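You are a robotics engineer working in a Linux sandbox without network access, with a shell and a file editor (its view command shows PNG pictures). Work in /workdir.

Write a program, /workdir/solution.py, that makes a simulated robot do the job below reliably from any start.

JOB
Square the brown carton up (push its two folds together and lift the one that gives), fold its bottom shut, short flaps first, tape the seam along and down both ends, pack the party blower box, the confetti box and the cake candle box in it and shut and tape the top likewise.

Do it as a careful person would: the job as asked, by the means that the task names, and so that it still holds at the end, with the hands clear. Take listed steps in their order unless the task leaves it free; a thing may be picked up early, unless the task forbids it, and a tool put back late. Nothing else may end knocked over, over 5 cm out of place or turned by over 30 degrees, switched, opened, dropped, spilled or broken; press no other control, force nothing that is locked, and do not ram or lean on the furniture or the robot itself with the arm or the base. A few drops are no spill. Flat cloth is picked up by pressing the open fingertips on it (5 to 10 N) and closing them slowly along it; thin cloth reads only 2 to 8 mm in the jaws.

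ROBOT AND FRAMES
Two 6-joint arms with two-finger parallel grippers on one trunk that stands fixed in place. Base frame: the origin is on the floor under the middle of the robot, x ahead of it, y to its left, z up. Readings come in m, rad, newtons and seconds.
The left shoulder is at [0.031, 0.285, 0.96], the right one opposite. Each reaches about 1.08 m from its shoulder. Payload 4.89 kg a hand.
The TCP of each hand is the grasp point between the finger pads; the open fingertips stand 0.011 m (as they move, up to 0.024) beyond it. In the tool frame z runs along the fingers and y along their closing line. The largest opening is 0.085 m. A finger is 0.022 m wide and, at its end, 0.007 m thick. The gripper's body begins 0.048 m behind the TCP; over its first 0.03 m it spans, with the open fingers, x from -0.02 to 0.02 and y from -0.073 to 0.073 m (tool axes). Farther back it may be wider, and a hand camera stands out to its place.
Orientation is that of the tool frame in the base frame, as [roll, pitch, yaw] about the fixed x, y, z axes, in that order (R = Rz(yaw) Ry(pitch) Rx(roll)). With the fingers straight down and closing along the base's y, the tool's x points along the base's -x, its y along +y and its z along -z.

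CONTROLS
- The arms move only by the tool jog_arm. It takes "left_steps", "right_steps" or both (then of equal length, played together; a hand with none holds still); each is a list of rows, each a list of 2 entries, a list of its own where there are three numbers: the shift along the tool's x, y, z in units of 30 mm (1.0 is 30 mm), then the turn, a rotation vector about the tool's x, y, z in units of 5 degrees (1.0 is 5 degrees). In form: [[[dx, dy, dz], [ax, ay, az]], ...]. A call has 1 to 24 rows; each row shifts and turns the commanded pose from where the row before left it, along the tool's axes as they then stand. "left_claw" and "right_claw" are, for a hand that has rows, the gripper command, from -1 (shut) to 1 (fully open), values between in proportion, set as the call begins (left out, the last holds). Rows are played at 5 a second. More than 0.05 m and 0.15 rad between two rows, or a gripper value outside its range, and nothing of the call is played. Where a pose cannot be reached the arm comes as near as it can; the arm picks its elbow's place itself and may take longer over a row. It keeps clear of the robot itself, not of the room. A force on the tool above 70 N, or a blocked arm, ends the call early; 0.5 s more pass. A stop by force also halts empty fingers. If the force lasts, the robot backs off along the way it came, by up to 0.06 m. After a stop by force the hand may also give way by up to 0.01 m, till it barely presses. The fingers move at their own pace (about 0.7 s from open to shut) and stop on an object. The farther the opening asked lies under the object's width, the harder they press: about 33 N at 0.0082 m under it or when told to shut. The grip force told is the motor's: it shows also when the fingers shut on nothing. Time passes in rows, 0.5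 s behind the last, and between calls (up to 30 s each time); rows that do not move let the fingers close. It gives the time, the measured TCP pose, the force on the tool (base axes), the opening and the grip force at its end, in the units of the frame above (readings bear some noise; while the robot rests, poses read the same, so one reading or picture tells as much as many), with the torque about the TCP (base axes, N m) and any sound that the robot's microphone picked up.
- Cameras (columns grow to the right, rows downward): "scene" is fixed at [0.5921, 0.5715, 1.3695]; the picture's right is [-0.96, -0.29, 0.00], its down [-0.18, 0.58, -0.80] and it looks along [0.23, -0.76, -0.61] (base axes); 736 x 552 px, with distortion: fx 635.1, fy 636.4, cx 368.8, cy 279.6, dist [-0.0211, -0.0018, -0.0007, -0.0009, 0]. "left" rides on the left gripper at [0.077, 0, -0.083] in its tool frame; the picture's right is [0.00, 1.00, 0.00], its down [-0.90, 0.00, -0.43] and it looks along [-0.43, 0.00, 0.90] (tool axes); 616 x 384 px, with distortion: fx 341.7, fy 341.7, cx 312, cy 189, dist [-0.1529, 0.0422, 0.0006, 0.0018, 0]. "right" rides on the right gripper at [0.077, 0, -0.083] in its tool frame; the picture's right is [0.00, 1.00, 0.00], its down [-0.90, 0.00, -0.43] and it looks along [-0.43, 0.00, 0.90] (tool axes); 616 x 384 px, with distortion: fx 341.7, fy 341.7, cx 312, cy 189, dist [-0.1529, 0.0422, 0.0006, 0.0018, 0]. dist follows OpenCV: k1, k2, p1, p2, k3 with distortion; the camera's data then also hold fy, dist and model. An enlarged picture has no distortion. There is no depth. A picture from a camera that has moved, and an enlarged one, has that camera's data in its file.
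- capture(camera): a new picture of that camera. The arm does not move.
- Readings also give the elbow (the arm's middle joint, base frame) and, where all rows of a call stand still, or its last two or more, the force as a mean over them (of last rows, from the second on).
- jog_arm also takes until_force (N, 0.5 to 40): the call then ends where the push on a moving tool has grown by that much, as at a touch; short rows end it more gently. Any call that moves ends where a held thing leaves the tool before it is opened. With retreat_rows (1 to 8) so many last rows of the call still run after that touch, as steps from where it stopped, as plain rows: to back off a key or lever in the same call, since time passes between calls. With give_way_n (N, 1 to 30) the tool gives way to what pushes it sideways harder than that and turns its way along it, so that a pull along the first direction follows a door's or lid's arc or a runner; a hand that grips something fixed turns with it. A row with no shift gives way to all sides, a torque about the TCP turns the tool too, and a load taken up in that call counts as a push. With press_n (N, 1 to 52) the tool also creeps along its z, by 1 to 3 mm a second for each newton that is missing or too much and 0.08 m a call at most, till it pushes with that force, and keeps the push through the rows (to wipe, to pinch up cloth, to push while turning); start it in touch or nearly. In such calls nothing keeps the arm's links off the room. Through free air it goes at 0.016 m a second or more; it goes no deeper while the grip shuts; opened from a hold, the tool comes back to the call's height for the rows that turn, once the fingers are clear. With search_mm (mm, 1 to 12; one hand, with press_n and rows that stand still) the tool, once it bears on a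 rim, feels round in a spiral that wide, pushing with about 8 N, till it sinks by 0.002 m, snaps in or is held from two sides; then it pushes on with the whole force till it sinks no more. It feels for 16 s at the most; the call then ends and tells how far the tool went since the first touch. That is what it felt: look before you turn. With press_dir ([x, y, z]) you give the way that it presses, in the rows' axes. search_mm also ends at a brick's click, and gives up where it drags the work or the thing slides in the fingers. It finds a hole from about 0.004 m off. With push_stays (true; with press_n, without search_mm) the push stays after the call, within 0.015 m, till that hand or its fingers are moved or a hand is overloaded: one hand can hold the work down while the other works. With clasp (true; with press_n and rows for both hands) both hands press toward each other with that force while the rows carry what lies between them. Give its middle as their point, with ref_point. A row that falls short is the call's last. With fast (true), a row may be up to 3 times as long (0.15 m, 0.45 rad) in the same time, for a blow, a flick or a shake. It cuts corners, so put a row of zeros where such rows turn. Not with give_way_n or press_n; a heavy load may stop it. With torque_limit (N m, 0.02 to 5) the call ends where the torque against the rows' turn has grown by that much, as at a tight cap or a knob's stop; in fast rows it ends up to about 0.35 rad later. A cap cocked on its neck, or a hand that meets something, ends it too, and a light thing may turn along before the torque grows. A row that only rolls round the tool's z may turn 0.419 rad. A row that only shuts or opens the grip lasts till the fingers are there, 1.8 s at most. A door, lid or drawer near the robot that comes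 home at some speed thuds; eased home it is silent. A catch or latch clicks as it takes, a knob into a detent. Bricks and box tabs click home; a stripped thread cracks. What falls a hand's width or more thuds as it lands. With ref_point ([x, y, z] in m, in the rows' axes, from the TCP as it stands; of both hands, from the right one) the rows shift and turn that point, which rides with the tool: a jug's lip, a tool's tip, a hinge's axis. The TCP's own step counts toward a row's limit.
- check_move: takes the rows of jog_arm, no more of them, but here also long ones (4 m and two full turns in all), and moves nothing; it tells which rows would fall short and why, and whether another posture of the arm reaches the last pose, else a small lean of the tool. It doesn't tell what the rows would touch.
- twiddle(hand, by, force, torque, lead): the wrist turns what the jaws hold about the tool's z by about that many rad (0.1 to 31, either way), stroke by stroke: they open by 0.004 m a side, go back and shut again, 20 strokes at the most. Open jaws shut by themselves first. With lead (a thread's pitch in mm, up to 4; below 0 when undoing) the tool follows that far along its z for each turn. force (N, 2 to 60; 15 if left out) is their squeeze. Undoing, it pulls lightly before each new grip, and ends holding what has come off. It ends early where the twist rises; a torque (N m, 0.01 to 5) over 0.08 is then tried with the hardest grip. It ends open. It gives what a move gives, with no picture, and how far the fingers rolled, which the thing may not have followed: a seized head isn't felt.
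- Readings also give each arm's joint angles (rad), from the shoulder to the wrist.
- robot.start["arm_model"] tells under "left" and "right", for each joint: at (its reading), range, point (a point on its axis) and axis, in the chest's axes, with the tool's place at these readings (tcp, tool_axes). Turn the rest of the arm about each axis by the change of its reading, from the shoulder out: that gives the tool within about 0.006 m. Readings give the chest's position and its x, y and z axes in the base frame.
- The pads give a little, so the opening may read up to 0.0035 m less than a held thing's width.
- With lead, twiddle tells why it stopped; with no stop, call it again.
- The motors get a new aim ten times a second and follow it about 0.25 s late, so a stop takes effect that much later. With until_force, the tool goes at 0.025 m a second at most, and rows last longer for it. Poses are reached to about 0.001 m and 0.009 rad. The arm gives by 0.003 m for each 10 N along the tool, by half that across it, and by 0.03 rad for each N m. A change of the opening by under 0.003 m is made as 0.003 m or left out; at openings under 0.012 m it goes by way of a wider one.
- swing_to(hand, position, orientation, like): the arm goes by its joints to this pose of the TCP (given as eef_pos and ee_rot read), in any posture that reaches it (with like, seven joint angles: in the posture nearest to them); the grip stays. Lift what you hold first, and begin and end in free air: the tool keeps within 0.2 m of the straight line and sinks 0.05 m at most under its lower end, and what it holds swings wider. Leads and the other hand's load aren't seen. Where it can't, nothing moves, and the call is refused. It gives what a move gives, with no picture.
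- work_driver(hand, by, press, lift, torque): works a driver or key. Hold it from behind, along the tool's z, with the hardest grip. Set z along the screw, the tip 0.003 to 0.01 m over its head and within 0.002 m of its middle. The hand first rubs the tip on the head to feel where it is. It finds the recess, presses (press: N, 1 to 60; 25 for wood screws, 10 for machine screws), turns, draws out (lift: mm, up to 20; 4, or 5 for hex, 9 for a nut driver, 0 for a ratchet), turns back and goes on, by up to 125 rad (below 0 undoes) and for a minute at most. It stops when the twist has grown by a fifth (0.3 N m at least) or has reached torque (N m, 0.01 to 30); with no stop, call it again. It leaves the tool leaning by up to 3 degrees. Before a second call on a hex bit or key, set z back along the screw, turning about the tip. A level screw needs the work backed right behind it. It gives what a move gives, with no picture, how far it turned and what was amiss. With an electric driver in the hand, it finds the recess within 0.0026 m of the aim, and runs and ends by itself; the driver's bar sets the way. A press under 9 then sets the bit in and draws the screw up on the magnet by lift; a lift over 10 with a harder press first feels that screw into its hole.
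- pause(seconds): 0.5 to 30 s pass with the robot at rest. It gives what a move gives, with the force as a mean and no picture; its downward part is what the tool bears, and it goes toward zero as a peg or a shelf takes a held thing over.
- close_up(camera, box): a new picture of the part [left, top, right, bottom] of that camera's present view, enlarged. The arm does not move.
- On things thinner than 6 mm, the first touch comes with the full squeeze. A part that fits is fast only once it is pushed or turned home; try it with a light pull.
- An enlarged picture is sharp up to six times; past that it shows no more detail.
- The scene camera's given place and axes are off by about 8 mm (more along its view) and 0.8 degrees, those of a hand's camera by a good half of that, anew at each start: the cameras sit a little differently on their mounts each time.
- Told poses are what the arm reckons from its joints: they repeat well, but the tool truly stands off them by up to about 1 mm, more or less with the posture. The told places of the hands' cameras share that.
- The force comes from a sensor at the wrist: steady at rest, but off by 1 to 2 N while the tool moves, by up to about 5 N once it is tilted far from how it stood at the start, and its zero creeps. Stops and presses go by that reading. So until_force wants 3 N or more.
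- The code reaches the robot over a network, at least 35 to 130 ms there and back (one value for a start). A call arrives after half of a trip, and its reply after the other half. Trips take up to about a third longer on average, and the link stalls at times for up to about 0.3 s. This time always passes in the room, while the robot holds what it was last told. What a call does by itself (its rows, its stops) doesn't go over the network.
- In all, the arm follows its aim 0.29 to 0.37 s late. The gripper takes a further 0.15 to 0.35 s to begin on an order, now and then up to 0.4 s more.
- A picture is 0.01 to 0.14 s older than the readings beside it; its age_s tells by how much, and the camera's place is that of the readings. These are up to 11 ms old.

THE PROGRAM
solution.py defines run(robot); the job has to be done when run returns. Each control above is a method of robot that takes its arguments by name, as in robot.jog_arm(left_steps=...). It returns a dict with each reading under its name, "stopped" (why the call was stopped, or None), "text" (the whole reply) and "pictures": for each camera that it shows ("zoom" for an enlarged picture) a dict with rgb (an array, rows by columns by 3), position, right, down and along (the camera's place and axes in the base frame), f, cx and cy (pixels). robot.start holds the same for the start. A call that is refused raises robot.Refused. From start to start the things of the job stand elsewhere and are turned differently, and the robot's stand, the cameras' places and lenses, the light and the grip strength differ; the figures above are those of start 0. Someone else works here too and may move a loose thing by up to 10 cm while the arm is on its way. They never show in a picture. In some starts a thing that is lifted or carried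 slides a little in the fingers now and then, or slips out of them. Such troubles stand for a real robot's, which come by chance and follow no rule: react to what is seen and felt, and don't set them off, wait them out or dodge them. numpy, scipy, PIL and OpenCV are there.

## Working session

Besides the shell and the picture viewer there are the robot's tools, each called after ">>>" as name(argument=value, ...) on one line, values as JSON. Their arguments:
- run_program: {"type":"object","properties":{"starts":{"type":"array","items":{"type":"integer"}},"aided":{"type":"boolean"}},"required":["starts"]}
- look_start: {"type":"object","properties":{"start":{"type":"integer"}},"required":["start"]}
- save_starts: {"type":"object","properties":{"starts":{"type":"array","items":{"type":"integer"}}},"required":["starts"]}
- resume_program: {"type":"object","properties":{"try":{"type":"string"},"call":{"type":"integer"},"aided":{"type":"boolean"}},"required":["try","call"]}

Start 0 reads:
time: 0.0
left_eef_pos: [0.5307, 0.1811, 1.0704]
left_ee_rot: [-3.142, 0.0, 3.141]
left_wrist_force: [0.0, 0.0, 0.0]
left_torque: [0.0, 0.0, 0.0]
left_grip_width: 0.0853
left_gripper_force: 0.1
left_joint angles: [0.213, 0.059, 0.0, 1.696, 1.756, 1.571, 0.213]
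left_elbow: [0.083, 0.4079, 1.3839]
right_eef_pos: [0.5241, -0.3492, 1.0781]
right_ee_rot: [-3.141, 0.0, 3.141]
right_wrist_force: [0.0, 0.0, 0.0]
right_torque: [0.0, 0.0, 0.0]
right_grip_width: 0.0853
right_gripper_force: 0.2
right_joint angles: [-0.138, -0.087, 0.0, 1.82, 1.731, 1.571, -0.138]
right_elbow: [0.024, -0.4081, 1.3831]
chest position: [-0.0, -0.0001, 0.9599]
chest axes: [[1.0, 0.0, 0.0], [0.0, 1.0, 0.0], [0.0, 0.0, 1.0]]
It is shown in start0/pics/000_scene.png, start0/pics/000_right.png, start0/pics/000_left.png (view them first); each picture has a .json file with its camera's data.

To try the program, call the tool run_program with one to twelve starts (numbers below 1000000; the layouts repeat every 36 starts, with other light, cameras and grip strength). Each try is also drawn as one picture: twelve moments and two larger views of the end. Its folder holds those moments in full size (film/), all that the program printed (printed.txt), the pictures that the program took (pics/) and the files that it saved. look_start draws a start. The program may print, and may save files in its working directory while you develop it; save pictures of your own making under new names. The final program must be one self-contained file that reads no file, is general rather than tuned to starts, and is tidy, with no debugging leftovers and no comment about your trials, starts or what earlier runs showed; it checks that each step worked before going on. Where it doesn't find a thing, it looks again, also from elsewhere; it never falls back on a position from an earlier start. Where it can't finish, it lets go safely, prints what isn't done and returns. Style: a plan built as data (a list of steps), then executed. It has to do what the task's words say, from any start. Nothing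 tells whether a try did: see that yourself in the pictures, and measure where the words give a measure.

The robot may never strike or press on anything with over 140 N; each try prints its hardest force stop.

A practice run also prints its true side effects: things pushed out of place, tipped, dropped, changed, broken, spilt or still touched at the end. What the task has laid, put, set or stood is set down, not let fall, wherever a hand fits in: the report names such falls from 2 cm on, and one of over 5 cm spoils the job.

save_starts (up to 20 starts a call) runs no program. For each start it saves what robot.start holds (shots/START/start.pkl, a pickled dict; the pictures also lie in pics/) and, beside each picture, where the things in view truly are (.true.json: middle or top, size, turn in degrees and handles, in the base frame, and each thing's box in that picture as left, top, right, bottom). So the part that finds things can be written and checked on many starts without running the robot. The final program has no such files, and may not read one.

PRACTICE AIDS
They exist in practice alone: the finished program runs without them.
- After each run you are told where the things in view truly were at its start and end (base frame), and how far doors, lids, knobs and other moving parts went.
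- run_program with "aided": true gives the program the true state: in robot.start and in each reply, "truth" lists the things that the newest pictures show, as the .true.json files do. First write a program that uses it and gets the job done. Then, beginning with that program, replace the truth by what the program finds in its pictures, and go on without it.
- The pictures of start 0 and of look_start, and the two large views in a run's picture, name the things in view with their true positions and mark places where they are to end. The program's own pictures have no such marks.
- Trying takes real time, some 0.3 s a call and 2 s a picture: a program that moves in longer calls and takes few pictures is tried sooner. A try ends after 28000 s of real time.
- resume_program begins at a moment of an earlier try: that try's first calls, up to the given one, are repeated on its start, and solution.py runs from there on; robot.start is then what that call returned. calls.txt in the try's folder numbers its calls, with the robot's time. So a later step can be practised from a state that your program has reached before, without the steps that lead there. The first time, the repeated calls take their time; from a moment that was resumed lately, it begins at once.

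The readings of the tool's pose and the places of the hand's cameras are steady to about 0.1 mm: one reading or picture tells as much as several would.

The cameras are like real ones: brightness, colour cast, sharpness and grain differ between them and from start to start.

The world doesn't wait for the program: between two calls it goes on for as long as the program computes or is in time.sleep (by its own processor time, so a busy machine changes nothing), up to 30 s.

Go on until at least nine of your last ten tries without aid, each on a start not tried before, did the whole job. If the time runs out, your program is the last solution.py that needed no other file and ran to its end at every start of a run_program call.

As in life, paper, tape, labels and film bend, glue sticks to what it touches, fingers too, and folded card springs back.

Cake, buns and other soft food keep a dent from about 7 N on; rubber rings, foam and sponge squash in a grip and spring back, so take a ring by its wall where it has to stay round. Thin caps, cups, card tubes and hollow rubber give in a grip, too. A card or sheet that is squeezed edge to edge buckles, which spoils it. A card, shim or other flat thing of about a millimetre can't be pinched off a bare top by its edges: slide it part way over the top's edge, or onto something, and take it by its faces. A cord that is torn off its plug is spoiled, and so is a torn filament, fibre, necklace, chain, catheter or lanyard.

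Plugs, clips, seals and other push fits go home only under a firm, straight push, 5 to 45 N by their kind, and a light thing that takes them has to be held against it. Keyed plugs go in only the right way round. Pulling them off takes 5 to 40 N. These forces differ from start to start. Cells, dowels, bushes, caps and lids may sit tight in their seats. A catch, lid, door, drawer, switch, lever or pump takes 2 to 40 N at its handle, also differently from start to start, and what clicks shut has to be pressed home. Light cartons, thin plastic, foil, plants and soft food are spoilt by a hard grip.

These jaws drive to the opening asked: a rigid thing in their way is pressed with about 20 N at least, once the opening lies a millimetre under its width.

```bash
cd /workdir; ls -laR . | head -50; cat start0/pics/*.json; nproc; free -g; python3 -c "import sys; print(sys.version)"; pip list 2>/dev/null
```

```text
.:
total 16
drwxr-xr-x  4 agent agent 4096 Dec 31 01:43 .
drwxr-xr-x 22 root  root  4096 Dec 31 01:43 ..
drwxr-xr-x  2 agent agent 4096 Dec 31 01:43 pics
drwxr-xr-x  3 agent agent 4096 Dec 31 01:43 start0

./pics:
total 8
drwxr-xr-x 2 agent agent 4096 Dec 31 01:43 .
drwxr-xr-x 4 agent agent 4096 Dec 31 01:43 ..

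./start0:
total 12
drwxr-xr-x 3 agent agent 4096 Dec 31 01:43 .
drwxr-xr-x 4 agent agent 4096 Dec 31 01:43 ..
drwxr-xr-x 2 agent agent 4096 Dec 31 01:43 pics

./start0/pics:
total 1244
drwxr-xr-x 2 agent agent   4096 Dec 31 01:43 .
drwxr-xr-x 3 agent agent   4096 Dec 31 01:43 ..
-rw-r--r-- 1 agent agent    274 Jan  1  1970 000_left.json
-rw-r--r-- 1 agent agent 290246 Jan  1  1970 000_left.png
-rw-r--r-- 1 agent agent    276 Jan  1  1970 000_right.json
-rw-r--r-- 1 agent agent 379042 Jan  1  1970 000_right.png
-rw-r--r-- 1 agent agent    278 Jan  1  1970 000_scene.json
-rw-r--r-- 1 agent agent 577869 Jan  1  1970 000_scene.png
{"position": [0.4546, 0.1805, 1.1531], "right": [-0.001, 1.0, -0.0008], "down": [0.9028, 0.0013, 0.4301], "along": [0.4301, -0.0003, -0.9028], "f": 341.7, "cx": 312.0, "cy": 189.0, "fy": 341.7, "dist": [-0.1529, 0.0422, 0.0006, 0.0018, 0], "model": "radial", "age_s": 0.027}{"position": [0.4464, -0.3485, 1.1615], "right": [-0.0008, 1.0, -0.0011], "down": [0.9031, 0.0012, 0.4295], "along": [0.4295, -0.0005, -0.9031], "f": 341.7, "cx": 312.0, "cy": 189.0, "fy": 341.7, "dist": [-0.1529, 0.0422, 0.0006, 0.0018, 0], "model": "radial", "age_s": 0.033}{"position": [0.5921, 0.5715, 1.3695], "right": [-0.956, -0.2934, 0.0], "down": [-0.1776, 0.5788, -0.7959], "along": [0.2335, -0.7609, -0.6054], "f": 635.1, "cx": 368.8, "cy": 279.6, "fy": 636.4, "dist": [-0.0211, -0.0018, -0.0007, -0.0009, 0], "model": "radial", "age_s": 0.02}2
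               total        used        free      shared  buff/cache   available
Mem:               3           0           3           0           0           3
Swap:              0           0           0
3.13.15 (main, Aug  5 2026, 12:25:43) [GCC 15.3.0]
```

View /workdir/start0/pics/000_scene.png

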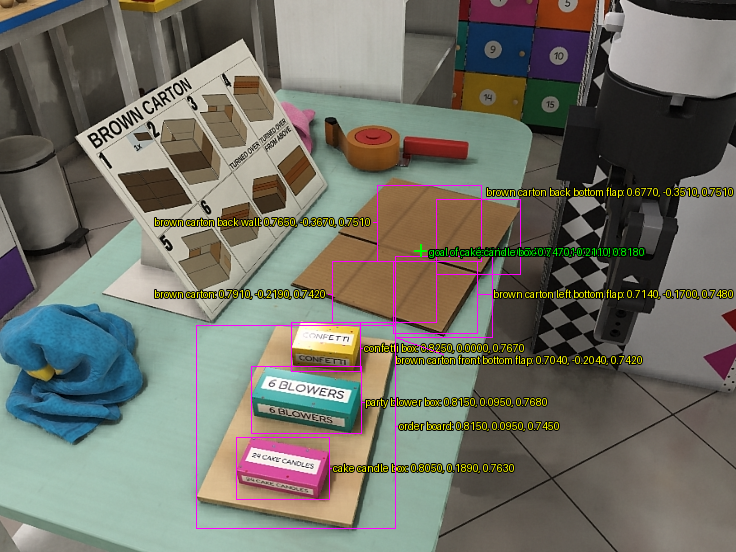

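View /workdir/start0/pics/000_right.png

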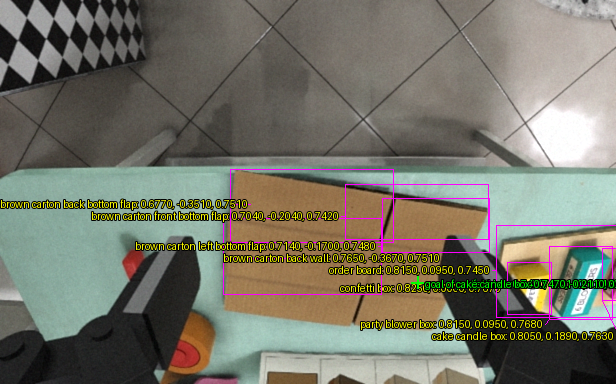

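View /workdir/start0/pics/000_left.png

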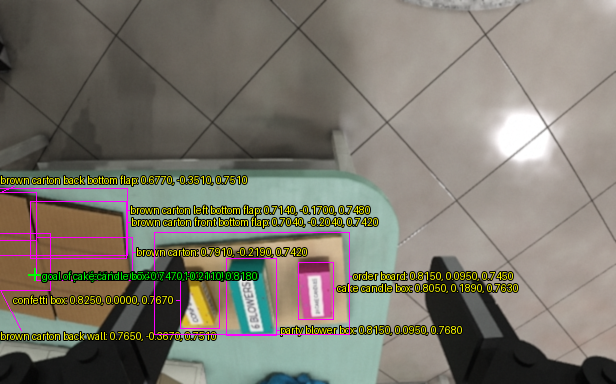

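>>> save_starts(starts=[0,1,2,3,4,5,6,7,8,9,10,11,12,13,14,15,16,17,18,19])

```text
shots/0: start.pkl, pics/000_scene.true.json, pics/000_right.true.json, pics/000_left.true.json
shots/1: start.pkl, pics/000_scene.true.json, pics/000_right.true.json, pics/000_left.true.json
shots/2: start.pkl, pics/000_scene.true.json, pics/000_right.true.json, pics/000_left.true.json
shots/3: start.pkl, pics/000_scene.true.json, pics/000_right.true.json, pics/000_left.true.json
shots/4: start.pkl, pics/000_scene.true.json, pics/000_right.true.json, pics/000_left.true.json
shots/5: start.pkl, pics/000_scene.true.json, pics/000_right.true.json, pics/000_left.true.json
shots/6: start.pkl, pics/000_scene.true.json, pics/000_right.true.json, pics/000_left.true.json
shots/7: start.pkl, pics/000_scene.true.json, pics/000_right.true.json, pics/000_left.true.json
shots/8: start.pkl, pics/000_scene.true.json, pics/000_right.true.json, pics/000_left.true.json
shots/9: start.pkl, pics/000_scene.true.json, pics/000_right.true.json, pics/000_left.true.json
shots/10: start.pkl, pics/000_scene.true.json, pics/000_right.true.json, pics/000_left.true.json
shots/11: start.pkl, pics/000_scene.true.json, pics/000_right.true.json, pics/000_left.true.json
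shots/12: start.pkl, pics/000_scene.true.json, pics/000_right.true.json, pics/000_left.true.json
shots/13: start.pkl, pics/000_scene.true.json, pics/000_right.true.json, pics/000_left.true.json
shots/14: start.pkl, pics/000_scene.true.json, pics/000_right.true.json, pics/000_left.true.json
shots/15: start.pkl, pics/000_scene.true.json, pics/000_right.true.json, pics/000_left.true.json
shots/16: start.pkl, pics/000_scene.true.json, pics/000_right.true.json, pics/000_left.true.json
shots/17: start.pkl, pics/000_scene.true.json, pics/000_right.true.json, pics/000_left.true.json
shots/18: start.pkl, pics/000_scene.true.json, pics/000_right.true.json, pics/000_left.true.json
shots/19: start.pkl, pics/000_scene.true.json, pics/000_right.true.json, pics/000_left.true.json
```

>>> save_starts(starts=[20,21,22,23,24,25,26,27,28,29,30,31,32,33,34,35])

```text
shots/20: start.pkl, pics/000_scene.true.json, pics/000_right.true.json, pics/000_left.true.json
shots/21: start.pkl, pics/000_scene.true.json, pics/000_right.true.json, pics/000_left.true.json
shots/22: start.pkl, pics/000_scene.true.json, pics/000_right.true.json, pics/000_left.true.json
shots/23: start.pkl, pics/000_scene.true.json, pics/000_right.true.json, pics/000_left.true.json
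shots/24: start.pkl, pics/000_scene.true.json, pics/000_right.true.json, pics/000_left.true.json
shots/25: start.pkl, pics/000_scene.true.json, pics/000_right.true.json, pics/000_left.true.json
shots/26: start.pkl, pics/000_scene.true.json, pics/000_right.true.json, pics/000_left.true.json
shots/27: start.pkl, pics/000_scene.true.json, pics/000_right.true.json, pics/000_left.true.json
shots/28: start.pkl, pics/000_scene.true.json, pics/000_right.true.json, pics/000_left.true.json
shots/29: start.pkl, pics/000_scene.true.json, pics/000_right.true.json, pics/000_left.true.json
shots/30: start.pkl, pics/000_scene.true.json, pics/000_right.true.json, pics/000_left.true.json
shots/31: start.pkl, pics/000_scene.true.json, pics/000_right.true.json, pics/000_left.true.json
shots/32: start.pkl, pics/000_scene.true.json, pics/000_right.true.json, pics/000_left.true.json
shots/33: start.pkl, pics/000_scene.true.json, pics/000_right.true.json, pics/000_left.true.json
shots/34: start.pkl, pics/000_scene.true.json, pics/000_right.true.json, pics/000_left.true.json
shots/35: start.pkl, pics/000_scene.true.json, pics/000_right.true.json, pics/000_left.true.json
```

```bash
cd /workdir; ls -R shots/0; cat shots/0/pics/000_scene.true.json; python3 -c "
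import pickle,numpy as np
d=pickle.load(open('shots/0/start.pkl','rb'))
for k,v in d.items():
    if k=='pictures':
        for c,p in v.items(): print(c,{a:(b if a!='rgb' else b.shape) for a,b in p.items()})
    else: print(k,v)
import cv2,scipy;print(cv2.__version__,scipy.__version__,np.__version__)
"; python3 -c "import mujoco" ; python3 -c "import matplotlib"; which gcc g++
```

```text
shots/0:
pics
start.pkl

shots/0/pics:
000_left.json
000_left.png
000_left.true.json
000_right.json
000_right.png
000_right.true.json
000_scene.json
000_scene.png
000_scene.true.json
{"time_s": 0.0, "things": [{"name": "brown carton", "centre": [0.791, -0.219, 0.742], "size": [0.22, 0.101, 0.004], "yaw": -100.0, "tilt": 0, "foot_top_z": [0.74, 0.743], "box": [332, 261, 436, 322]}, {"name": "party blower box", "centre": [0.815, 0.095, 0.768], "size": [0.12, 0.05, 0.035], "yaw": -176.0, "tilt": 0, "foot_top_z": [0.751, 0.786], "box": [251, 366, 361, 433]}, {"name": "brown carton inside", "top": [0.747, -0.211, 0.818], "size": [0.208, 0.138], "yaw": -100.0}, {"name": "confetti box", "centre": [0.825, 0.0, 0.767], "size": [0.08, 0.052, 0.032], "yaw": -172.0, "tilt": 0, "foot_top_z": [0.751, 0.783], "box": [291, 322, 360, 371]}, {"name": "cake candle box", "centre": [0.805, 0.189, 0.763], "size": [0.09, 0.045, 0.024], "yaw": -176.0, "tilt": 0, "foot_top_z": [0.751, 0.775], "box": [236, 437, 329, 499]}, {"name": "brown carton back bottom flap", "centre": [0.677, -0.351, 0.751], "handles": [[0.642, -0.381, 0.751]], "moves": "turns", "axis": [-0.18, -0.98, 0.0], "pivot": [0.715, -0.358, 0.751], "now": 0.0, "shut_open": [90.0, 0.0], "box": [436, 199, 520, 274]}, {"name": "brown carton back wall", "centre": [0.765, -0.367, 0.751], "moves": "turns", "axis": [-0.98, 0.18, 0.0], "pivot": [0.745, -0.475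, 0.749], "now": 178.0, "shut_open": [90.0, 0.0], "box": [377, 185, 481, 261]}, {"name": "brown carton front bottom flap", "centre": [0.704, -0.204, 0.742], "handles": [[0.681, -0.163, 0.742]], "moves": "turns", "axis": [0.18, 0.98, 0.0], "pivot": [0.741, -0.21, 0.742], "now": 0.0, "shut_open": [90.0, 0.0], "box": [395, 256, 492, 337]}, {"name": "brown carton left bottom flap", "centre": [0.714, -0.17, 0.748], "handles": [[0.68, -0.188, 0.749]], "moves": "turns", "axis": [-0.18, -0.98, 0.03], "pivot": [0.751, -0.176, 0.748], "now": 0.0, "shut_open": [90.0, 0.0], "box": [393, 261, 477, 333]}, {"name": "order board", "centre": [0.815, 0.095, 0.745], "size": [0.17, 0.28, 0.011], "yaw": -174.0, "tilt": 0, "foot_top_z": [0.74, 0.751], "box": [196, 325, 395, 528]}]}stopped None
text time: 0.0
left_eef_pos: [0.5307, 0.1811, 1.0704]
left_ee_rot: [-3.142, 0.0, 3.141]
left_wrist_force: [0.0, 0.0, 0.0]
left_torque: [0.0, 0.0, 0.0]
left_grip_width: 0.0853
left_gripper_force: 0.1
left_joint angles: [0.213, 0.059, 0.0, 1.696, 1.756, 1.571, 0.213]
left_elbow: [0.083, 0.4079, 1.3839]
right_eef_pos: [0.5241, -0.3492, 1.0781]
right_ee_rot: [-3.141, 0.0, 3.141]
right_wrist_force: [0.0, 0.0, 0.0]
right_torque: [0.0, 0.0, 0.0]
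right_grip_width: 0.0853
right_gripper_force: 0.2
right_joint angles: [-0.138, -0.087, 0.0, 1.82, 1.731, 1.571, -0.138]
right_elbow: [0.024, -0.4081, 1.3831]
chest position: [-0.0, -0.0001, 0.9599]
chest axes: [[1.0, 0.0, 0.0], [0.0, 1.0, 0.0], [0.0, 0.0, 1.0]]
time 0.0
left_eef_pos [0.5307, 0.1811, 1.0704]
left_ee_rot [-3.142, 0.0, 3.141]
left_wrist_force [0.0, 0.0, 0.0]
left_torque [0.0, 0.0, 0.0]
left_grip_width 0.0853
left_gripper_force 0.1
left_joint angles [0.213, 0.059, 0.0, 1.696, 1.756, 1.571, 0.213]
left_elbow [0.083, 0.4079, 1.3839]
right_eef_pos [0.5241, -0.3492, 1.0781]
right_ee_rot [-3.141, 0.0, 3.141]
right_wrist_force [0.0, 0.0, 0.0]
right_torque [0.0, 0.0, 0.0]
right_grip_width 0.0853
right_gripper_force 0.2
right_joint angles [-0.138, -0.087, 0.0, 1.82, 1.731, 1.571, -0.138]
right_elbow [0.024, -0.4081, 1.3831]
chest position [-0.0, -0.0001, 0.9599]
chest axes [[1.0, 0.0, 0.0], [0.0, 1.0, 0.0], [0.0, 0.0, 1.0]]
scene {'position': array([0.5921, 0.5715, 1.3695]), 'right': array([-0.956 , -0.2934,  0.    ]), 'down': array([-0.1776,  0.5788, -0.7959]), 'along': array([ 0.2335, -0.7609, -0.6054]), 'f': 635.1, 'cx': 368.8, 'cy': 279.6, 'fy': 636.4, 'dist': array([-0.0211, -0.0018, -0.0007, -0.0009,  0.    ]), 'model': 'radial', 'age_s': 0.02, 'rgb': (552, 736, 3)}
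right {'position': array([ 0.4464, -0.3485,  1.1615]), 'right': array([-8.0e-04,  1.0e+00, -1.1e-03]), 'down': array([0.9031, 0.0012, 0.4295]), 'along': array([ 4.295e-01, -5.000e-04, -9.031e-01]), 'f': 341.7, 'cx': 312.0, 'cy': 189.0, 'fy': 341.7, 'dist': array([-0.1529,  0.0422,  0.0006,  0.0018,  0.    ]), 'model': 'radial', 'age_s': 0.033, 'rgb': (384, 616, 3)}
left {'position': array([0.4546, 0.1805, 1.1531]), 'right': array([-1.e-03,  1.e+00, -8.e-04]), 'down': array([0.9028, 0.0013, 0.4301]), 'along': array([ 4.301e-01, -3.000e-04, -9.028e-01]), 'f': 341.7, 'cx': 312.0, 'cy': 189.0, 'fy': 341.7, 'dist': array([-0.1529,  0.0422,  0.0006,  0.0018,  0.    ]), 'model': 'radial', 'age_s': 0.027, 'rgb': (384, 616, 3)}
arm_model {'left': {'at': [0.2131, 0.05899, 0.0, 1.69611, 1.7551, 1.57045, 0.21293], 'range': [[-2.96706, 2.96706], [-1.65806, 1.95477], [0.0, 0.0], [0.03491, 2.86234], [-1.15192, 4.76475], [-2.96706, 2.96706], [-3.05433, 3.05433]], 'point': [[0.06, 0.42, 0.0], [0.0308, 0.2851, 0.0], [0.0308, 0.2851, 0.0], [0.083, 0.4079, 0.4243], [0.4597, 0.3263, 0.3524], [0.4328, 0.2022, 0.3524], [0.5305, 0.181, 0.2524]], 'axis': [[0.0, 0.0, -1.0], [0.2115, 0.9774, 0.0], [0.0, 0.0, 0.0], [0.2115, 0.9774, 0.0], [-0.2115, -0.9774, 0.0], [0.9774, -0.2115, 0.0001], [0.0, 0.0003, 1.0]], 'slides': [False, False, False, False, False, False, False], 'tcp': [0.5305, 0.181, 0.1104], 'tool_axes': [[-1.0, 0.0003, 0.0], [0.0003, 1.0, -0.0003], [0.0, -0.0003, -1.0]]}, 'right': {'at': [-0.13788, -0.08744, 0.0, 1.82003, 1.73224, 1.57115, -0.13771], 'range': [[-2.96706, 2.96706], [-1.65806, 1.95477], [0.0, 0.0], [0.03491, 2.86234], [-1.15192, 4.76475], [-2.96706, 2.96706], [-3.05433, 3.05433]], 'point': [[0.06, -0.42, 0.0], [0.079, -0.2833, 0.0], [0.079, -0.2833, 0.0], [0.0242, -0.408, 0.4234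], [0.4074, -0.4611, 0.3602], [0.4249, -0.3354, 0.3602], [0.5239, -0.3491, 0.2602]], 'axis': [[0.0, 0.0, 1.0], [0.1375, 0.9905, 0.0], [0.0, 0.0, 0.0], [0.1375, 0.9905, 0.0], [-0.1375, -0.9905, 0.0], [-0.9905, 0.1375, 0.0004], [-0.0004, -0.0004, -1.0]], 'slides': [False, False, False, False, False, False, False], 'tcp': [0.5238, -0.3492, 0.1181], 'tool_axes': [[-1.0, 0.0003, 0.0004], [0.0003, 1.0, -0.0004], [-0.0004, -0.0004, -1.0]]}}
4.12.0 1.16.1 2.3.5Traceback (most recent call last):
  File "<string>", line 1, in <module>
    import matplotlib
ModuleNotFoundError: No module named 'matplotlib'
which: no gcc in (/usr/local/sbin:/usr/local/bin:/usr/sbin:/usr/bin:/sbin:/bin)
which: no g++ in (/usr/local/sbin:/usr/local/bin:/usr/sbin:/usr/bin:/sbin:/bin)
```

```bash
cd /workdir; python3 -c "import mujoco; print(mujoco.__version__)"; python3 - <<'E'
import json
for s in range(36):
    d=json.load(open(f'shots/{s}/pics/000_scene.true.json'))
    print(s)
    for t in d['things']:
        if 'size' in t: print('   ',t['name'],t.get('centre',t.get('top')),t['size'],t['yaw'],t.get('foot_top_z'))
E
```

```text
3.10.0
0
    brown carton [0.791, -0.219, 0.742] [0.22, 0.101, 0.004] -100.0 [0.74, 0.743]
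    party blower box [0.815, 0.095, 0.768] [0.12, 0.05, 0.035] -176.0 [0.751, 0.786]
    brown carton inside [0.747, -0.211, 0.818] [0.208, 0.138] -100.0 None
    confetti box [0.825, 0.0, 0.767] [0.08, 0.052, 0.032] -172.0 [0.751, 0.783]
    cake candle box [0.805, 0.189, 0.763] [0.09, 0.045, 0.024] -176.0 [0.751, 0.775]
    order board [0.815, 0.095, 0.745] [0.17, 0.28, 0.011] -174.0 [0.74, 0.751]
1
    brown carton [0.749, -0.073, 0.742] [0.22, 0.101, 0.004] -108.0 [0.74, 0.743]
    party blower box [0.797, 0.234, 0.768] [0.12, 0.05, 0.035] -23.0 [0.751, 0.786]
    brown carton inside [0.706, -0.06, 0.818] [0.208, 0.138] -108.0 None
    confetti box [0.831, 0.323, 0.767] [0.08, 0.052, 0.032] -19.0 [0.751, 0.783]
    cake candle box [0.762, 0.146, 0.763] [0.09, 0.045, 0.024] -23.0 [0.751, 0.775]
    order board [0.797, 0.234, 0.745] [0.17, 0.28, 0.011] -21.0 [0.74, 0.751]
    red tape gun [0.779, -0.525, 0.769] [0.307, 0.125, 0.058] -5.0 [0.74, 0.798]
2
    brown carton [0.829, -0.171, 0.742] [0.22, 0.101, 0.004] -101.0 [0.74, 0.743]
    party blower box [0.82, 0.139, 0.768] [0.12, 0.05, 0.035] -178.0 [0.751, 0.786]
    brown carton inside [0.785, -0.163, 0.818] [0.208, 0.138] -101.0 None
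    confetti box [0.826, 0.044, 0.767] [0.08, 0.052, 0.032] -174.0 [0.751, 0.783]
    cake candle box [0.815, 0.234, 0.763] [0.09, 0.045, 0.024] -178.0 [0.751, 0.775]
    order board [0.82, 0.139, 0.745] [0.17, 0.28, 0.011] -177.0 [0.74, 0.751]
3
    brown carton [0.723, -0.207, 0.742] [0.22, 0.101, 0.004] -70.0 [0.74, 0.743]
    party blower box [0.859, 0.122, 0.768] [0.12, 0.05, 0.035] 166.0 [0.751, 0.786]
    brown carton inside [0.681, -0.222, 0.818] [0.208, 0.138] -70.0 None
    confetti box [0.838, 0.03, 0.767] [0.08, 0.052, 0.032] 170.0 [0.751, 0.783]
    cake candle box [0.88, 0.215, 0.763] [0.09, 0.045, 0.024] 166.0 [0.751, 0.775]
    order board [0.859, 0.122, 0.745] [0.17, 0.28, 0.011] 167.0 [0.74, 0.751]
4
    brown carton [0.72, -0.092, 0.742] [0.22, 0.101, 0.004] -95.0 [0.74, 0.743]
    party blower box [0.798, 0.199, 0.768] [0.12, 0.05, 0.035] -10.0 [0.751, 0.786]
    brown carton inside [0.675, -0.088, 0.818] [0.208, 0.138] -95.0 None
    confetti box [0.811, 0.293, 0.767] [0.08, 0.052, 0.032] -6.0 [0.751, 0.783]
    cake candle box [0.784, 0.104, 0.763] [0.09, 0.045, 0.024] -10.0 [0.751, 0.775]
    order board [0.798, 0.199, 0.745] [0.17, 0.28, 0.011] -8.0 [0.74, 0.751]
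    red tape gun [0.77, -0.507, 0.769] [0.307, 0.125, 0.058] 14.0 [0.74, 0.798]
5
    brown carton [0.82, -0.094, 0.742] [0.22, 0.101, 0.004] -97.0 [0.74, 0.743]
    party blower box [0.887, 0.203, 0.768] [0.12, 0.05, 0.035] 140.0 [0.751, 0.786]
    brown carton inside [0.776, -0.089, 0.818] [0.208, 0.138] -97.0 None
    confetti box [0.828, 0.129, 0.767] [0.08, 0.052, 0.032] 144.0 [0.751, 0.783]
    cake candle box [0.947, 0.277, 0.763] [0.09, 0.045, 0.024] 140.0 [0.751, 0.775]
    order board [0.887, 0.203, 0.745] [0.17, 0.28, 0.011] 141.0 [0.74, 0.751]
6
    brown carton [0.794, -0.175, 0.742] [0.22, 0.101, 0.004] -90.0 [0.74, 0.743]
    party blower box [0.731, 0.145, 0.768] [0.12, 0.05, 0.035] -155.0 [0.751, 0.786]
    brown carton inside [0.749, -0.175, 0.818] [0.208, 0.138] -90.0 None
    confetti box [0.774, 0.06, 0.767] [0.08, 0.052, 0.032] -151.0 [0.751, 0.783]
    cake candle box [0.688, 0.229, 0.763] [0.09, 0.045, 0.024] -155.0 [0.751, 0.775]
    order board [0.731, 0.145, 0.745] [0.17, 0.28, 0.011] -153.0 [0.74, 0.751]
7
    brown carton [0.78, -0.235, 0.742] [0.22, 0.101, 0.004] -90.0 [0.74, 0.743]
    party blower box [0.721, 0.067, 0.768] [0.12, 0.05, 0.035] -157.0 [0.751, 0.786]
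    brown carton inside [0.735, -0.235, 0.818] [0.208, 0.138] -90.0 None
    confetti box [0.76, -0.02, 0.767] [0.08, 0.052, 0.032] -154.0 [0.751, 0.783]
    cake candle box [0.682, 0.154, 0.763] [0.09, 0.045, 0.024] -157.0 [0.751, 0.775]
    order board [0.721, 0.067, 0.745] [0.17, 0.28, 0.011] -156.0 [0.74, 0.751]
    red tape gun [0.791, -0.63, 0.769] [0.307, 0.125, 0.058] 0.0 [0.74, 0.798]
8
    party blower box [0.85, 0.101, 0.768] [0.12, 0.05, 0.035] -31.0 [0.751, 0.786]
    brown carton inside [0.856, -0.196, 0.818] [0.208, 0.138] -118.0 None
    confetti box [0.897, 0.183, 0.767] [0.08, 0.052, 0.032] -27.0 [0.751, 0.783]
    cake candle box [0.804, 0.018, 0.763] [0.09, 0.045, 0.024] -31.0 [0.751, 0.775]
    order board [0.85, 0.101, 0.745] [0.17, 0.28, 0.011] -29.0 [0.74, 0.751]
9
    brown carton [0.78, -0.185, 0.742] [0.22, 0.101, 0.004] -90.0 [0.74, 0.743]
    party blower box [0.714, 0.096, 0.768] [0.12, 0.05, 0.035] -5.0 [0.751, 0.786]
    brown carton inside [0.735, -0.185, 0.818] [0.208, 0.138] -90.0 None
    confetti box [0.719, 0.191, 0.767] [0.08, 0.052, 0.032] -1.0 [0.751, 0.783]
    cake candle box [0.709, 0.001, 0.763] [0.09, 0.045, 0.024] -5.0 [0.751, 0.775]
    order board [0.714, 0.096, 0.745] [0.17, 0.28, 0.011] -3.0 [0.74, 0.751]
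    red tape gun [0.791, -0.58, 0.769] [0.307, 0.125, 0.058] 0.0 [0.74, 0.798]
10
    brown carton [0.776, -0.15, 0.742] [0.22, 0.101, 0.004] -88.0 [0.74, 0.743]
    party blower box [0.797, 0.16, 0.768] [0.12, 0.05, 0.035] 42.0 [0.751, 0.786]
    brown carton inside [0.731, -0.152, 0.818] [0.208, 0.138] -88.0 None
    confetti box [0.732, 0.229, 0.767] [0.08, 0.052, 0.032] 46.0 [0.751, 0.783]
    cake candle box [0.862, 0.091, 0.763] [0.09, 0.045, 0.024] 42.0 [0.751, 0.775]
11
    brown carton [0.744, -0.195, 0.742] [0.22, 0.101, 0.004] -102.0 [0.74, 0.743]
    party blower box [0.78, 0.061, 0.768] [0.12, 0.05, 0.035] 74.0 [0.751, 0.786]
    brown carton inside [0.701, -0.186, 0.818] [0.208, 0.138] -102.0 None
    confetti box [0.688, 0.085, 0.767] [0.08, 0.052, 0.032] 78.0 [0.751, 0.783]
    cake candle box [0.872, 0.038, 0.763] [0.09, 0.045, 0.024] 74.0 [0.751, 0.775]
    order board [0.78, 0.061, 0.745] [0.17, 0.28, 0.011] 76.0 [0.74, 0.751]
    red tape gun [0.788, -0.601, 0.769] [0.307, 0.125, 0.058] -18.0 [0.74, 0.798]
12
    brown carton [0.826, -0.126, 0.742] [0.22, 0.101, 0.004] -89.0 [0.74, 0.743]
    party blower box [0.788, 0.166, 0.768] [0.12, 0.05, 0.035] 136.0 [0.751, 0.786]
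    brown carton inside [0.781, -0.128, 0.818] [0.208, 0.138] -89.0 None
    confetti box [0.724, 0.096, 0.767] [0.08, 0.052, 0.032] 140.0 [0.751, 0.783]
    cake candle box [0.852, 0.236, 0.763] [0.09, 0.045, 0.024] 136.0 [0.751, 0.775]
    order board [0.788, 0.166, 0.745] [0.17, 0.28, 0.011] 138.0 [0.74, 0.751]
    red tape gun [0.833, -0.56, 0.769] [0.307, 0.125, 0.058] -25.0 [0.74, 0.798]
13
    brown carton [0.825, -0.058, 0.742] [0.22, 0.101, 0.004] -93.0 [0.74, 0.743]
    party blower box [0.752, 0.279, 0.768] [0.12, 0.05, 0.035] 153.0 [0.751, 0.786]
    brown carton inside [0.78, -0.056, 0.818] [0.208, 0.138] -93.0 None
    confetti box [0.712, 0.193, 0.767] [0.08, 0.052, 0.032] 157.0 [0.751, 0.783]
    cake candle box [0.793, 0.365, 0.763] [0.09, 0.045, 0.024] 153.0 [0.751, 0.775]
    order board [0.752, 0.279, 0.745] [0.17, 0.28, 0.011] 155.0 [0.74, 0.751]
    red tape gun [0.791, -0.43, 0.769] [0.307, 0.125, 0.058] 0.0 [0.74, 0.798]
14
    brown carton [0.745, -0.192, 0.742] [0.22, 0.101, 0.004] -98.0 [0.74, 0.743]
    party blower box [0.752, 0.118, 0.768] [0.12, 0.05, 0.035] 180.0 [0.751, 0.786]
    brown carton inside [0.7, -0.186, 0.818] [0.208, 0.138] -98.0 None
    confetti box [0.754, 0.023, 0.767] [0.08, 0.052, 0.032] -176.0 [0.751, 0.783]
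    cake candle box [0.749, 0.213, 0.763] [0.09, 0.045, 0.024] 180.0 [0.751, 0.775]
    order board [0.752, 0.118, 0.745] [0.17, 0.28, 0.011] -179.0 [0.74, 0.751]
15
    brown carton [0.87, -0.141, 0.742] [0.22, 0.101, 0.004] -115.0 [0.74, 0.743]
    party blower box [0.896, 0.188, 0.768] [0.12, 0.05, 0.035] -97.0 [0.751, 0.786]
    brown carton inside [0.829, -0.122, 0.818] [0.208, 0.138] -115.0 None
    confetti box [0.99, 0.178, 0.767] [0.08, 0.052, 0.032] -93.0 [0.751, 0.783]
    cake candle box [0.801, 0.197, 0.763] [0.09, 0.045, 0.024] -97.0 [0.751, 0.775]
    order board [0.896, 0.188, 0.745] [0.17, 0.28, 0.011] -95.0 [0.74, 0.751]
16
    brown carton [0.819, -0.137, 0.742] [0.22, 0.101, 0.004] -98.0 [0.74, 0.743]
    party blower box [0.732, 0.154, 0.768] [0.12, 0.05, 0.035] -15.0 [0.751, 0.786]
    brown carton inside [0.775, -0.13, 0.818] [0.208, 0.138] -98.0 None
    confetti box [0.755, 0.246, 0.767] [0.08, 0.052, 0.032] -11.0 [0.751, 0.783]
    cake candle box [0.71, 0.061, 0.763] [0.09, 0.045, 0.024] -15.0 [0.751, 0.775]
    order board [0.732, 0.154, 0.745] [0.17, 0.28, 0.011] -14.0 [0.74, 0.751]
    red tape gun [0.778, -0.528, 0.769] [0.307, 0.125, 0.058] -4.0 [0.74, 0.798]
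17
    brown carton [0.816, -0.034, 0.742] [0.22, 0.101, 0.004] -105.0 [0.74, 0.743]
    party blower box [0.802, 0.274, 0.768] [0.12, 0.05, 0.035] -158.0 [0.751, 0.786]
    brown carton inside [0.773, -0.022, 0.818] [0.208, 0.138] -105.0 None
    confetti box [0.839, 0.187, 0.767] [0.08, 0.052, 0.032] -154.0 [0.751, 0.783]
    cake candle box [0.764, 0.362, 0.763] [0.09, 0.045, 0.024] -158.0 [0.751, 0.775]
18
    brown carton [0.793, -0.165, 0.742] [0.22, 0.101, 0.004] -83.0 [0.74, 0.743]
    party blower box [0.786, 0.144, 0.768] [0.12, 0.05, 0.035] 16.0 [0.751, 0.786]
    brown carton inside [0.749, -0.17, 0.818] [0.208, 0.138] -83.0 None
    confetti box [0.758, 0.235, 0.767] [0.08, 0.052, 0.032] 20.0 [0.751, 0.783]
    cake candle box [0.814, 0.053, 0.763] [0.09, 0.045, 0.024] 16.0 [0.751, 0.775]
    order board [0.786, 0.144, 0.745] [0.17, 0.28, 0.011] 17.0 [0.74, 0.751]
19
    brown carton [0.772, -0.062, 0.742] [0.22, 0.101, 0.004] -109.0 [0.74, 0.743]
    party blower box [0.809, 0.227, 0.768] [0.12, 0.05, 0.035] -81.0 [0.751, 0.786]
    brown carton inside [0.73, -0.048, 0.818] [0.208, 0.138] -109.0 None
    confetti box [0.902, 0.244, 0.767] [0.08, 0.052, 0.032] -77.0 [0.751, 0.783]
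    cake candle box [0.715, 0.21, 0.763] [0.09, 0.045, 0.024] -81.0 [0.751, 0.775]
    order board [0.809, 0.227, 0.745] [0.17, 0.28, 0.011] -80.0 [0.74, 0.751]
20
    brown carton [0.738, -0.211, 0.742] [0.22, 0.101, 0.004] -103.0 [0.74, 0.743]
    party blower box [0.758, 0.067, 0.768] [0.12, 0.05, 0.035] -95.0 [0.751, 0.786]
    brown carton inside [0.695, -0.201, 0.818] [0.208, 0.138] -103.0 None
    confetti box [0.853, 0.062, 0.767] [0.08, 0.052, 0.032] -91.0 [0.751, 0.783]
    cake candle box [0.663, 0.071, 0.763] [0.09, 0.045, 0.024] -95.0 [0.751, 0.775]
    red tape gun [0.818, -0.592, 0.769] [0.307, 0.125, 0.058] 14.0 [0.74, 0.798]
    order board [0.758, 0.067, 0.745] [0.17, 0.28, 0.011] -93.0 [0.74, 0.751]
21
    brown carton [0.754, -0.229, 0.742] [0.22, 0.101, 0.004] -107.0 [0.74, 0.743]
    party blower box [0.796, 0.134, 0.768] [0.12, 0.05, 0.035] 10.0 [0.751, 0.786]
    brown carton inside [0.712, -0.216, 0.818] [0.208, 0.138] -107.0 None
    confetti box [0.776, 0.227, 0.767] [0.08, 0.052, 0.032] 14.0 [0.751, 0.783]
    cake candle box [0.815, 0.041, 0.763] [0.09, 0.045, 0.024] 10.0 [0.751, 0.775]
    order board [0.796, 0.134, 0.745] [0.17, 0.28, 0.011] 12.0 [0.74, 0.751]
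22
    brown carton [0.781, -0.195, 0.742] [0.22, 0.101, 0.004] -79.0 [0.74, 0.743]
    party blower box [0.829, 0.119, 0.768] [0.12, 0.05, 0.035] 163.0 [0.751, 0.786]
    brown carton inside [0.738, -0.204, 0.818] [0.208, 0.138] -79.0 None
    confetti box [0.803, 0.027, 0.767] [0.08, 0.052, 0.032] 167.0 [0.751, 0.783]
    cake candle box [0.855, 0.21, 0.763] [0.09, 0.045, 0.024] 163.0 [0.751, 0.775]
23
    brown carton [0.84, -0.215, 0.742] [0.22, 0.101, 0.004] -98.0 [0.74, 0.743]
    party blower box [0.847, 0.101, 0.768] [0.12, 0.05, 0.035] 126.0 [0.751, 0.786]
    brown carton inside [0.796, -0.208, 0.818] [0.208, 0.138] -98.0 None
    confetti box [0.771, 0.043, 0.767] [0.08, 0.052, 0.032] 130.0 [0.751, 0.783]
    cake candle box [0.922, 0.159, 0.763] [0.09, 0.045, 0.024] 126.0 [0.751, 0.775]
    red tape gun [0.853, -0.579, 0.769] [0.307, 0.125, 0.058] 4.0 [0.74, 0.798]
24
    brown carton [0.823, -0.202, 0.742] [0.22, 0.101, 0.004] -115.0 [0.74, 0.743]
    party blower box [0.806, 0.138, 0.768] [0.12, 0.05, 0.035] -56.0 [0.751, 0.786]
    brown carton inside [0.783, -0.183, 0.818] [0.208, 0.138] -115.0 None
    confetti box [0.884, 0.193, 0.767] [0.08, 0.052, 0.032] -52.0 [0.751, 0.783]
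    cake candle box [0.729, 0.083, 0.763] [0.09, 0.045, 0.024] -56.0 [0.751, 0.775]
    order board [0.806, 0.138, 0.745] [0.17, 0.28, 0.011] -55.0 [0.74, 0.751]
25
    brown carton [0.727, -0.205, 0.742] [0.22, 0.101, 0.004] -102.0 [0.74, 0.743]
    party blower box [0.756, 0.089, 0.768] [0.12, 0.05, 0.035] 178.0 [0.751, 0.786]
    brown carton inside [0.683, -0.195, 0.818] [0.208, 0.138] -102.0 None
    confetti box [0.756, -0.006, 0.767] [0.08, 0.052, 0.032] -178.0 [0.751, 0.783]
    cake candle box [0.757, 0.184, 0.763] [0.09, 0.045, 0.024] 178.0 [0.751, 0.775]
    order board [0.756, 0.089, 0.745] [0.17, 0.28, 0.011] 179.0 [0.74, 0.751]
26
    brown carton [0.733, -0.124, 0.742] [0.22, 0.101, 0.004] -75.0 [0.74, 0.743]
    party blower box [0.724, 0.199, 0.768] [0.12, 0.05, 0.035] -32.0 [0.751, 0.786]
    brown carton inside [0.69, -0.135, 0.818] [0.208, 0.138] -75.0 None
    confetti box [0.771, 0.281, 0.767] [0.08, 0.052, 0.032] -28.0 [0.751, 0.783]
    cake candle box [0.677, 0.116, 0.763] [0.09, 0.045, 0.024] -32.0 [0.751, 0.775]
    order board [0.724, 0.199, 0.745] [0.17, 0.28, 0.011] -30.0 [0.74, 0.751]
27
    brown carton [0.746, -0.157, 0.742] [0.22, 0.101, 0.004] -109.0 [0.74, 0.743]
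    party blower box [0.807, 0.18, 0.768] [0.12, 0.05, 0.035] 57.0 [0.751, 0.786]
    brown carton inside [0.704, -0.142, 0.818] [0.208, 0.138] -109.0 None
    confetti box [0.726, 0.229, 0.767] [0.08, 0.052, 0.032] 61.0 [0.751, 0.783]
    cake candle box [0.889, 0.131, 0.763] [0.09, 0.045, 0.024] 57.0 [0.751, 0.775]
28
    brown carton [0.817, -0.182, 0.742] [0.22, 0.101, 0.004] -82.0 [0.74, 0.743]
    party blower box [0.768, 0.212, 0.768] [0.12, 0.05, 0.035] 0.0 [0.751, 0.786]
    brown carton inside [0.772, -0.189, 0.818] [0.208, 0.138] -82.0 None
    confetti box [0.765, 0.307, 0.767] [0.08, 0.052, 0.032] 4.0 [0.751, 0.783]
    cake candle box [0.771, 0.117, 0.763] [0.09, 0.045, 0.024] 0.0 [0.751, 0.775]
    order board [0.768, 0.212, 0.745] [0.17, 0.28, 0.011] 2.0 [0.74, 0.751]
    red tape gun [0.792, -0.529, 0.769] [0.307, 0.125, 0.058] 7.0 [0.74, 0.798]
29
    brown carton [0.88, -0.235, 0.742] [0.22, 0.101, 0.004] -90.0 [0.74, 0.743]
    party blower box [0.877, 0.044, 0.768] [0.12, 0.05, 0.035] -110.0 [0.751, 0.786]
    brown carton inside [0.835, -0.235, 0.818] [0.208, 0.138] -90.0 None
    confetti box [0.967, 0.014, 0.767] [0.08, 0.052, 0.032] -106.0 [0.751, 0.783]
    cake candle box [0.787, 0.073, 0.763] [0.09, 0.045, 0.024] -110.0 [0.751, 0.775]
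    order board [0.877, 0.044, 0.745] [0.17, 0.28, 0.011] -108.0 [0.74, 0.751]
    red tape gun [0.89, -0.63, 0.769] [0.307, 0.125, 0.058] 0.0 [0.74, 0.798]
30
    brown carton [0.878, -0.123, 0.742] [0.22, 0.101, 0.004] -103.0 [0.74, 0.743]
    party blower box [0.81, 0.206, 0.768] [0.12, 0.05, 0.035] -32.0 [0.751, 0.786]
    brown carton inside [0.834, -0.113, 0.818] [0.208, 0.138] -103.0 None
    confetti box [0.857, 0.288, 0.767] [0.08, 0.052, 0.032] -28.0 [0.751, 0.783]
    cake candle box [0.762, 0.124, 0.763] [0.09, 0.045, 0.024] -32.0 [0.751, 0.775]
    red tape gun [0.846, -0.504, 0.769] [0.307, 0.125, 0.058] 16.0 [0.74, 0.798]
    order board [0.81, 0.206, 0.745] [0.17, 0.28, 0.011] -30.0 [0.74, 0.751]
31
    brown carton [0.78, -0.185, 0.742] [0.22, 0.101, 0.004] -90.0 [0.74, 0.743]
    party blower box [0.719, 0.09, 0.768] [0.12, 0.05, 0.035] -176.0 [0.751, 0.786]
    brown carton inside [0.735, -0.185, 0.818] [0.208, 0.138] -90.0 None
    confetti box [0.728, -0.005, 0.767] [0.08, 0.052, 0.032] -172.0 [0.751, 0.783]
    cake candle box [0.71, 0.184, 0.763] [0.09, 0.045, 0.024] -176.0 [0.751, 0.775]
    order board [0.719, 0.09, 0.745] [0.17, 0.28, 0.011] -175.0 [0.74, 0.751]
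32
    brown carton [0.764, -0.204, 0.742] [0.22, 0.101, 0.004] -79.0 [0.74, 0.743]
    party blower box [0.756, 0.086, 0.768] [0.12, 0.05, 0.035] 4.0 [0.751, 0.786]
    brown carton inside [0.721, -0.213, 0.818] [0.208, 0.138] -79.0 None
    confetti box [0.747, 0.181, 0.767] [0.08, 0.052, 0.032] 8.0 [0.751, 0.783]
    cake candle box [0.765, -0.009, 0.763] [0.09, 0.045, 0.024] 4.0 [0.751, 0.775]
    order board [0.756, 0.086, 0.745] [0.17, 0.28, 0.011] 5.0 [0.74, 0.751]
33
    brown carton [0.844, -0.017, 0.742] [0.22, 0.101, 0.004] -83.0 [0.74, 0.743]
    party blower box [0.86, 0.258, 0.768] [0.12, 0.05, 0.035] 70.0 [0.751, 0.786]
    brown carton inside [0.8, -0.022, 0.818] [0.208, 0.138] -83.0 None
    confetti box [0.77, 0.287, 0.767] [0.08, 0.052, 0.032] 74.0 [0.751, 0.783]
    cake candle box [0.95, 0.228, 0.763] [0.09, 0.045, 0.024] 70.0 [0.751, 0.775]
    order board [0.86, 0.258, 0.745] [0.17, 0.28, 0.011] 72.0 [0.74, 0.751]
    red tape gun [0.841, -0.458, 0.769] [0.307, 0.125, 0.058] 2.0 [0.74, 0.798]
34
    brown carton [0.797, -0.113, 0.742] [0.22, 0.101, 0.004] -97.0 [0.74, 0.743]
    party blower box [0.784, 0.196, 0.768] [0.12, 0.05, 0.035] -25.0 [0.751, 0.786]
    brown carton inside [0.753, -0.107, 0.818] [0.208, 0.138] -97.0 None
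    confetti box [0.821, 0.283, 0.767] [0.08, 0.052, 0.032] -21.0 [0.751, 0.783]
    cake candle box [0.746, 0.109, 0.763] [0.09, 0.045, 0.024] -25.0 [0.751, 0.775]
    order board [0.784, 0.196, 0.745] [0.17, 0.28, 0.011] -23.0 [0.74, 0.751]
    red tape gun [0.82, -0.462, 0.769] [0.307, 0.125, 0.058] -18.0 [0.74, 0.798]
35
    brown carton [0.756, -0.236, 0.742] [0.22, 0.101, 0.004] -86.0 [0.74, 0.743]
    party blower box [0.757, 0.055, 0.768] [0.12, 0.05, 0.035] 17.0 [0.751, 0.786]
    brown carton inside [0.712, -0.238, 0.818] [0.208, 0.138] -86.0 None
    confetti box [0.727, 0.146, 0.767] [0.08, 0.052, 0.032] 21.0 [0.751, 0.783]
    cake candle box [0.787, -0.035, 0.763] [0.09, 0.045, 0.024] 17.0 [0.751, 0.775]
    order board [0.757, 0.055, 0.745] [0.17, 0.28, 0.011] 19.0 [0.74, 0.751]
    red tape gun [0.815, -0.636, 0.769] [0.307, 0.125, 0.058] 11.0 [0.74, 0.798]
```

```bash
cd /workdir; mkdir -p v; python3 - <<'E'
import pickle,numpy as np
from PIL import Image,ImageDraw
for g in range(4):
    im=Image.new('RGB',(3*613,3*460))
    for i in range(9):
        s=g*9+i
        d=pickle.load(open(f'shots/{s}/start.pkl','rb'))
        a=Image.fromarray(d['pictures']['scene']['rgb']).resize((613,460))
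        ImageDraw.Draw(a).text((5,5),str(s),fill=(255,255,0))
        im.paste(a,((i%3)*613,(i//3)*460))
    im.save(f'v/starts{g}.jpg',quality=88)
E
```

```text
(no output)
```

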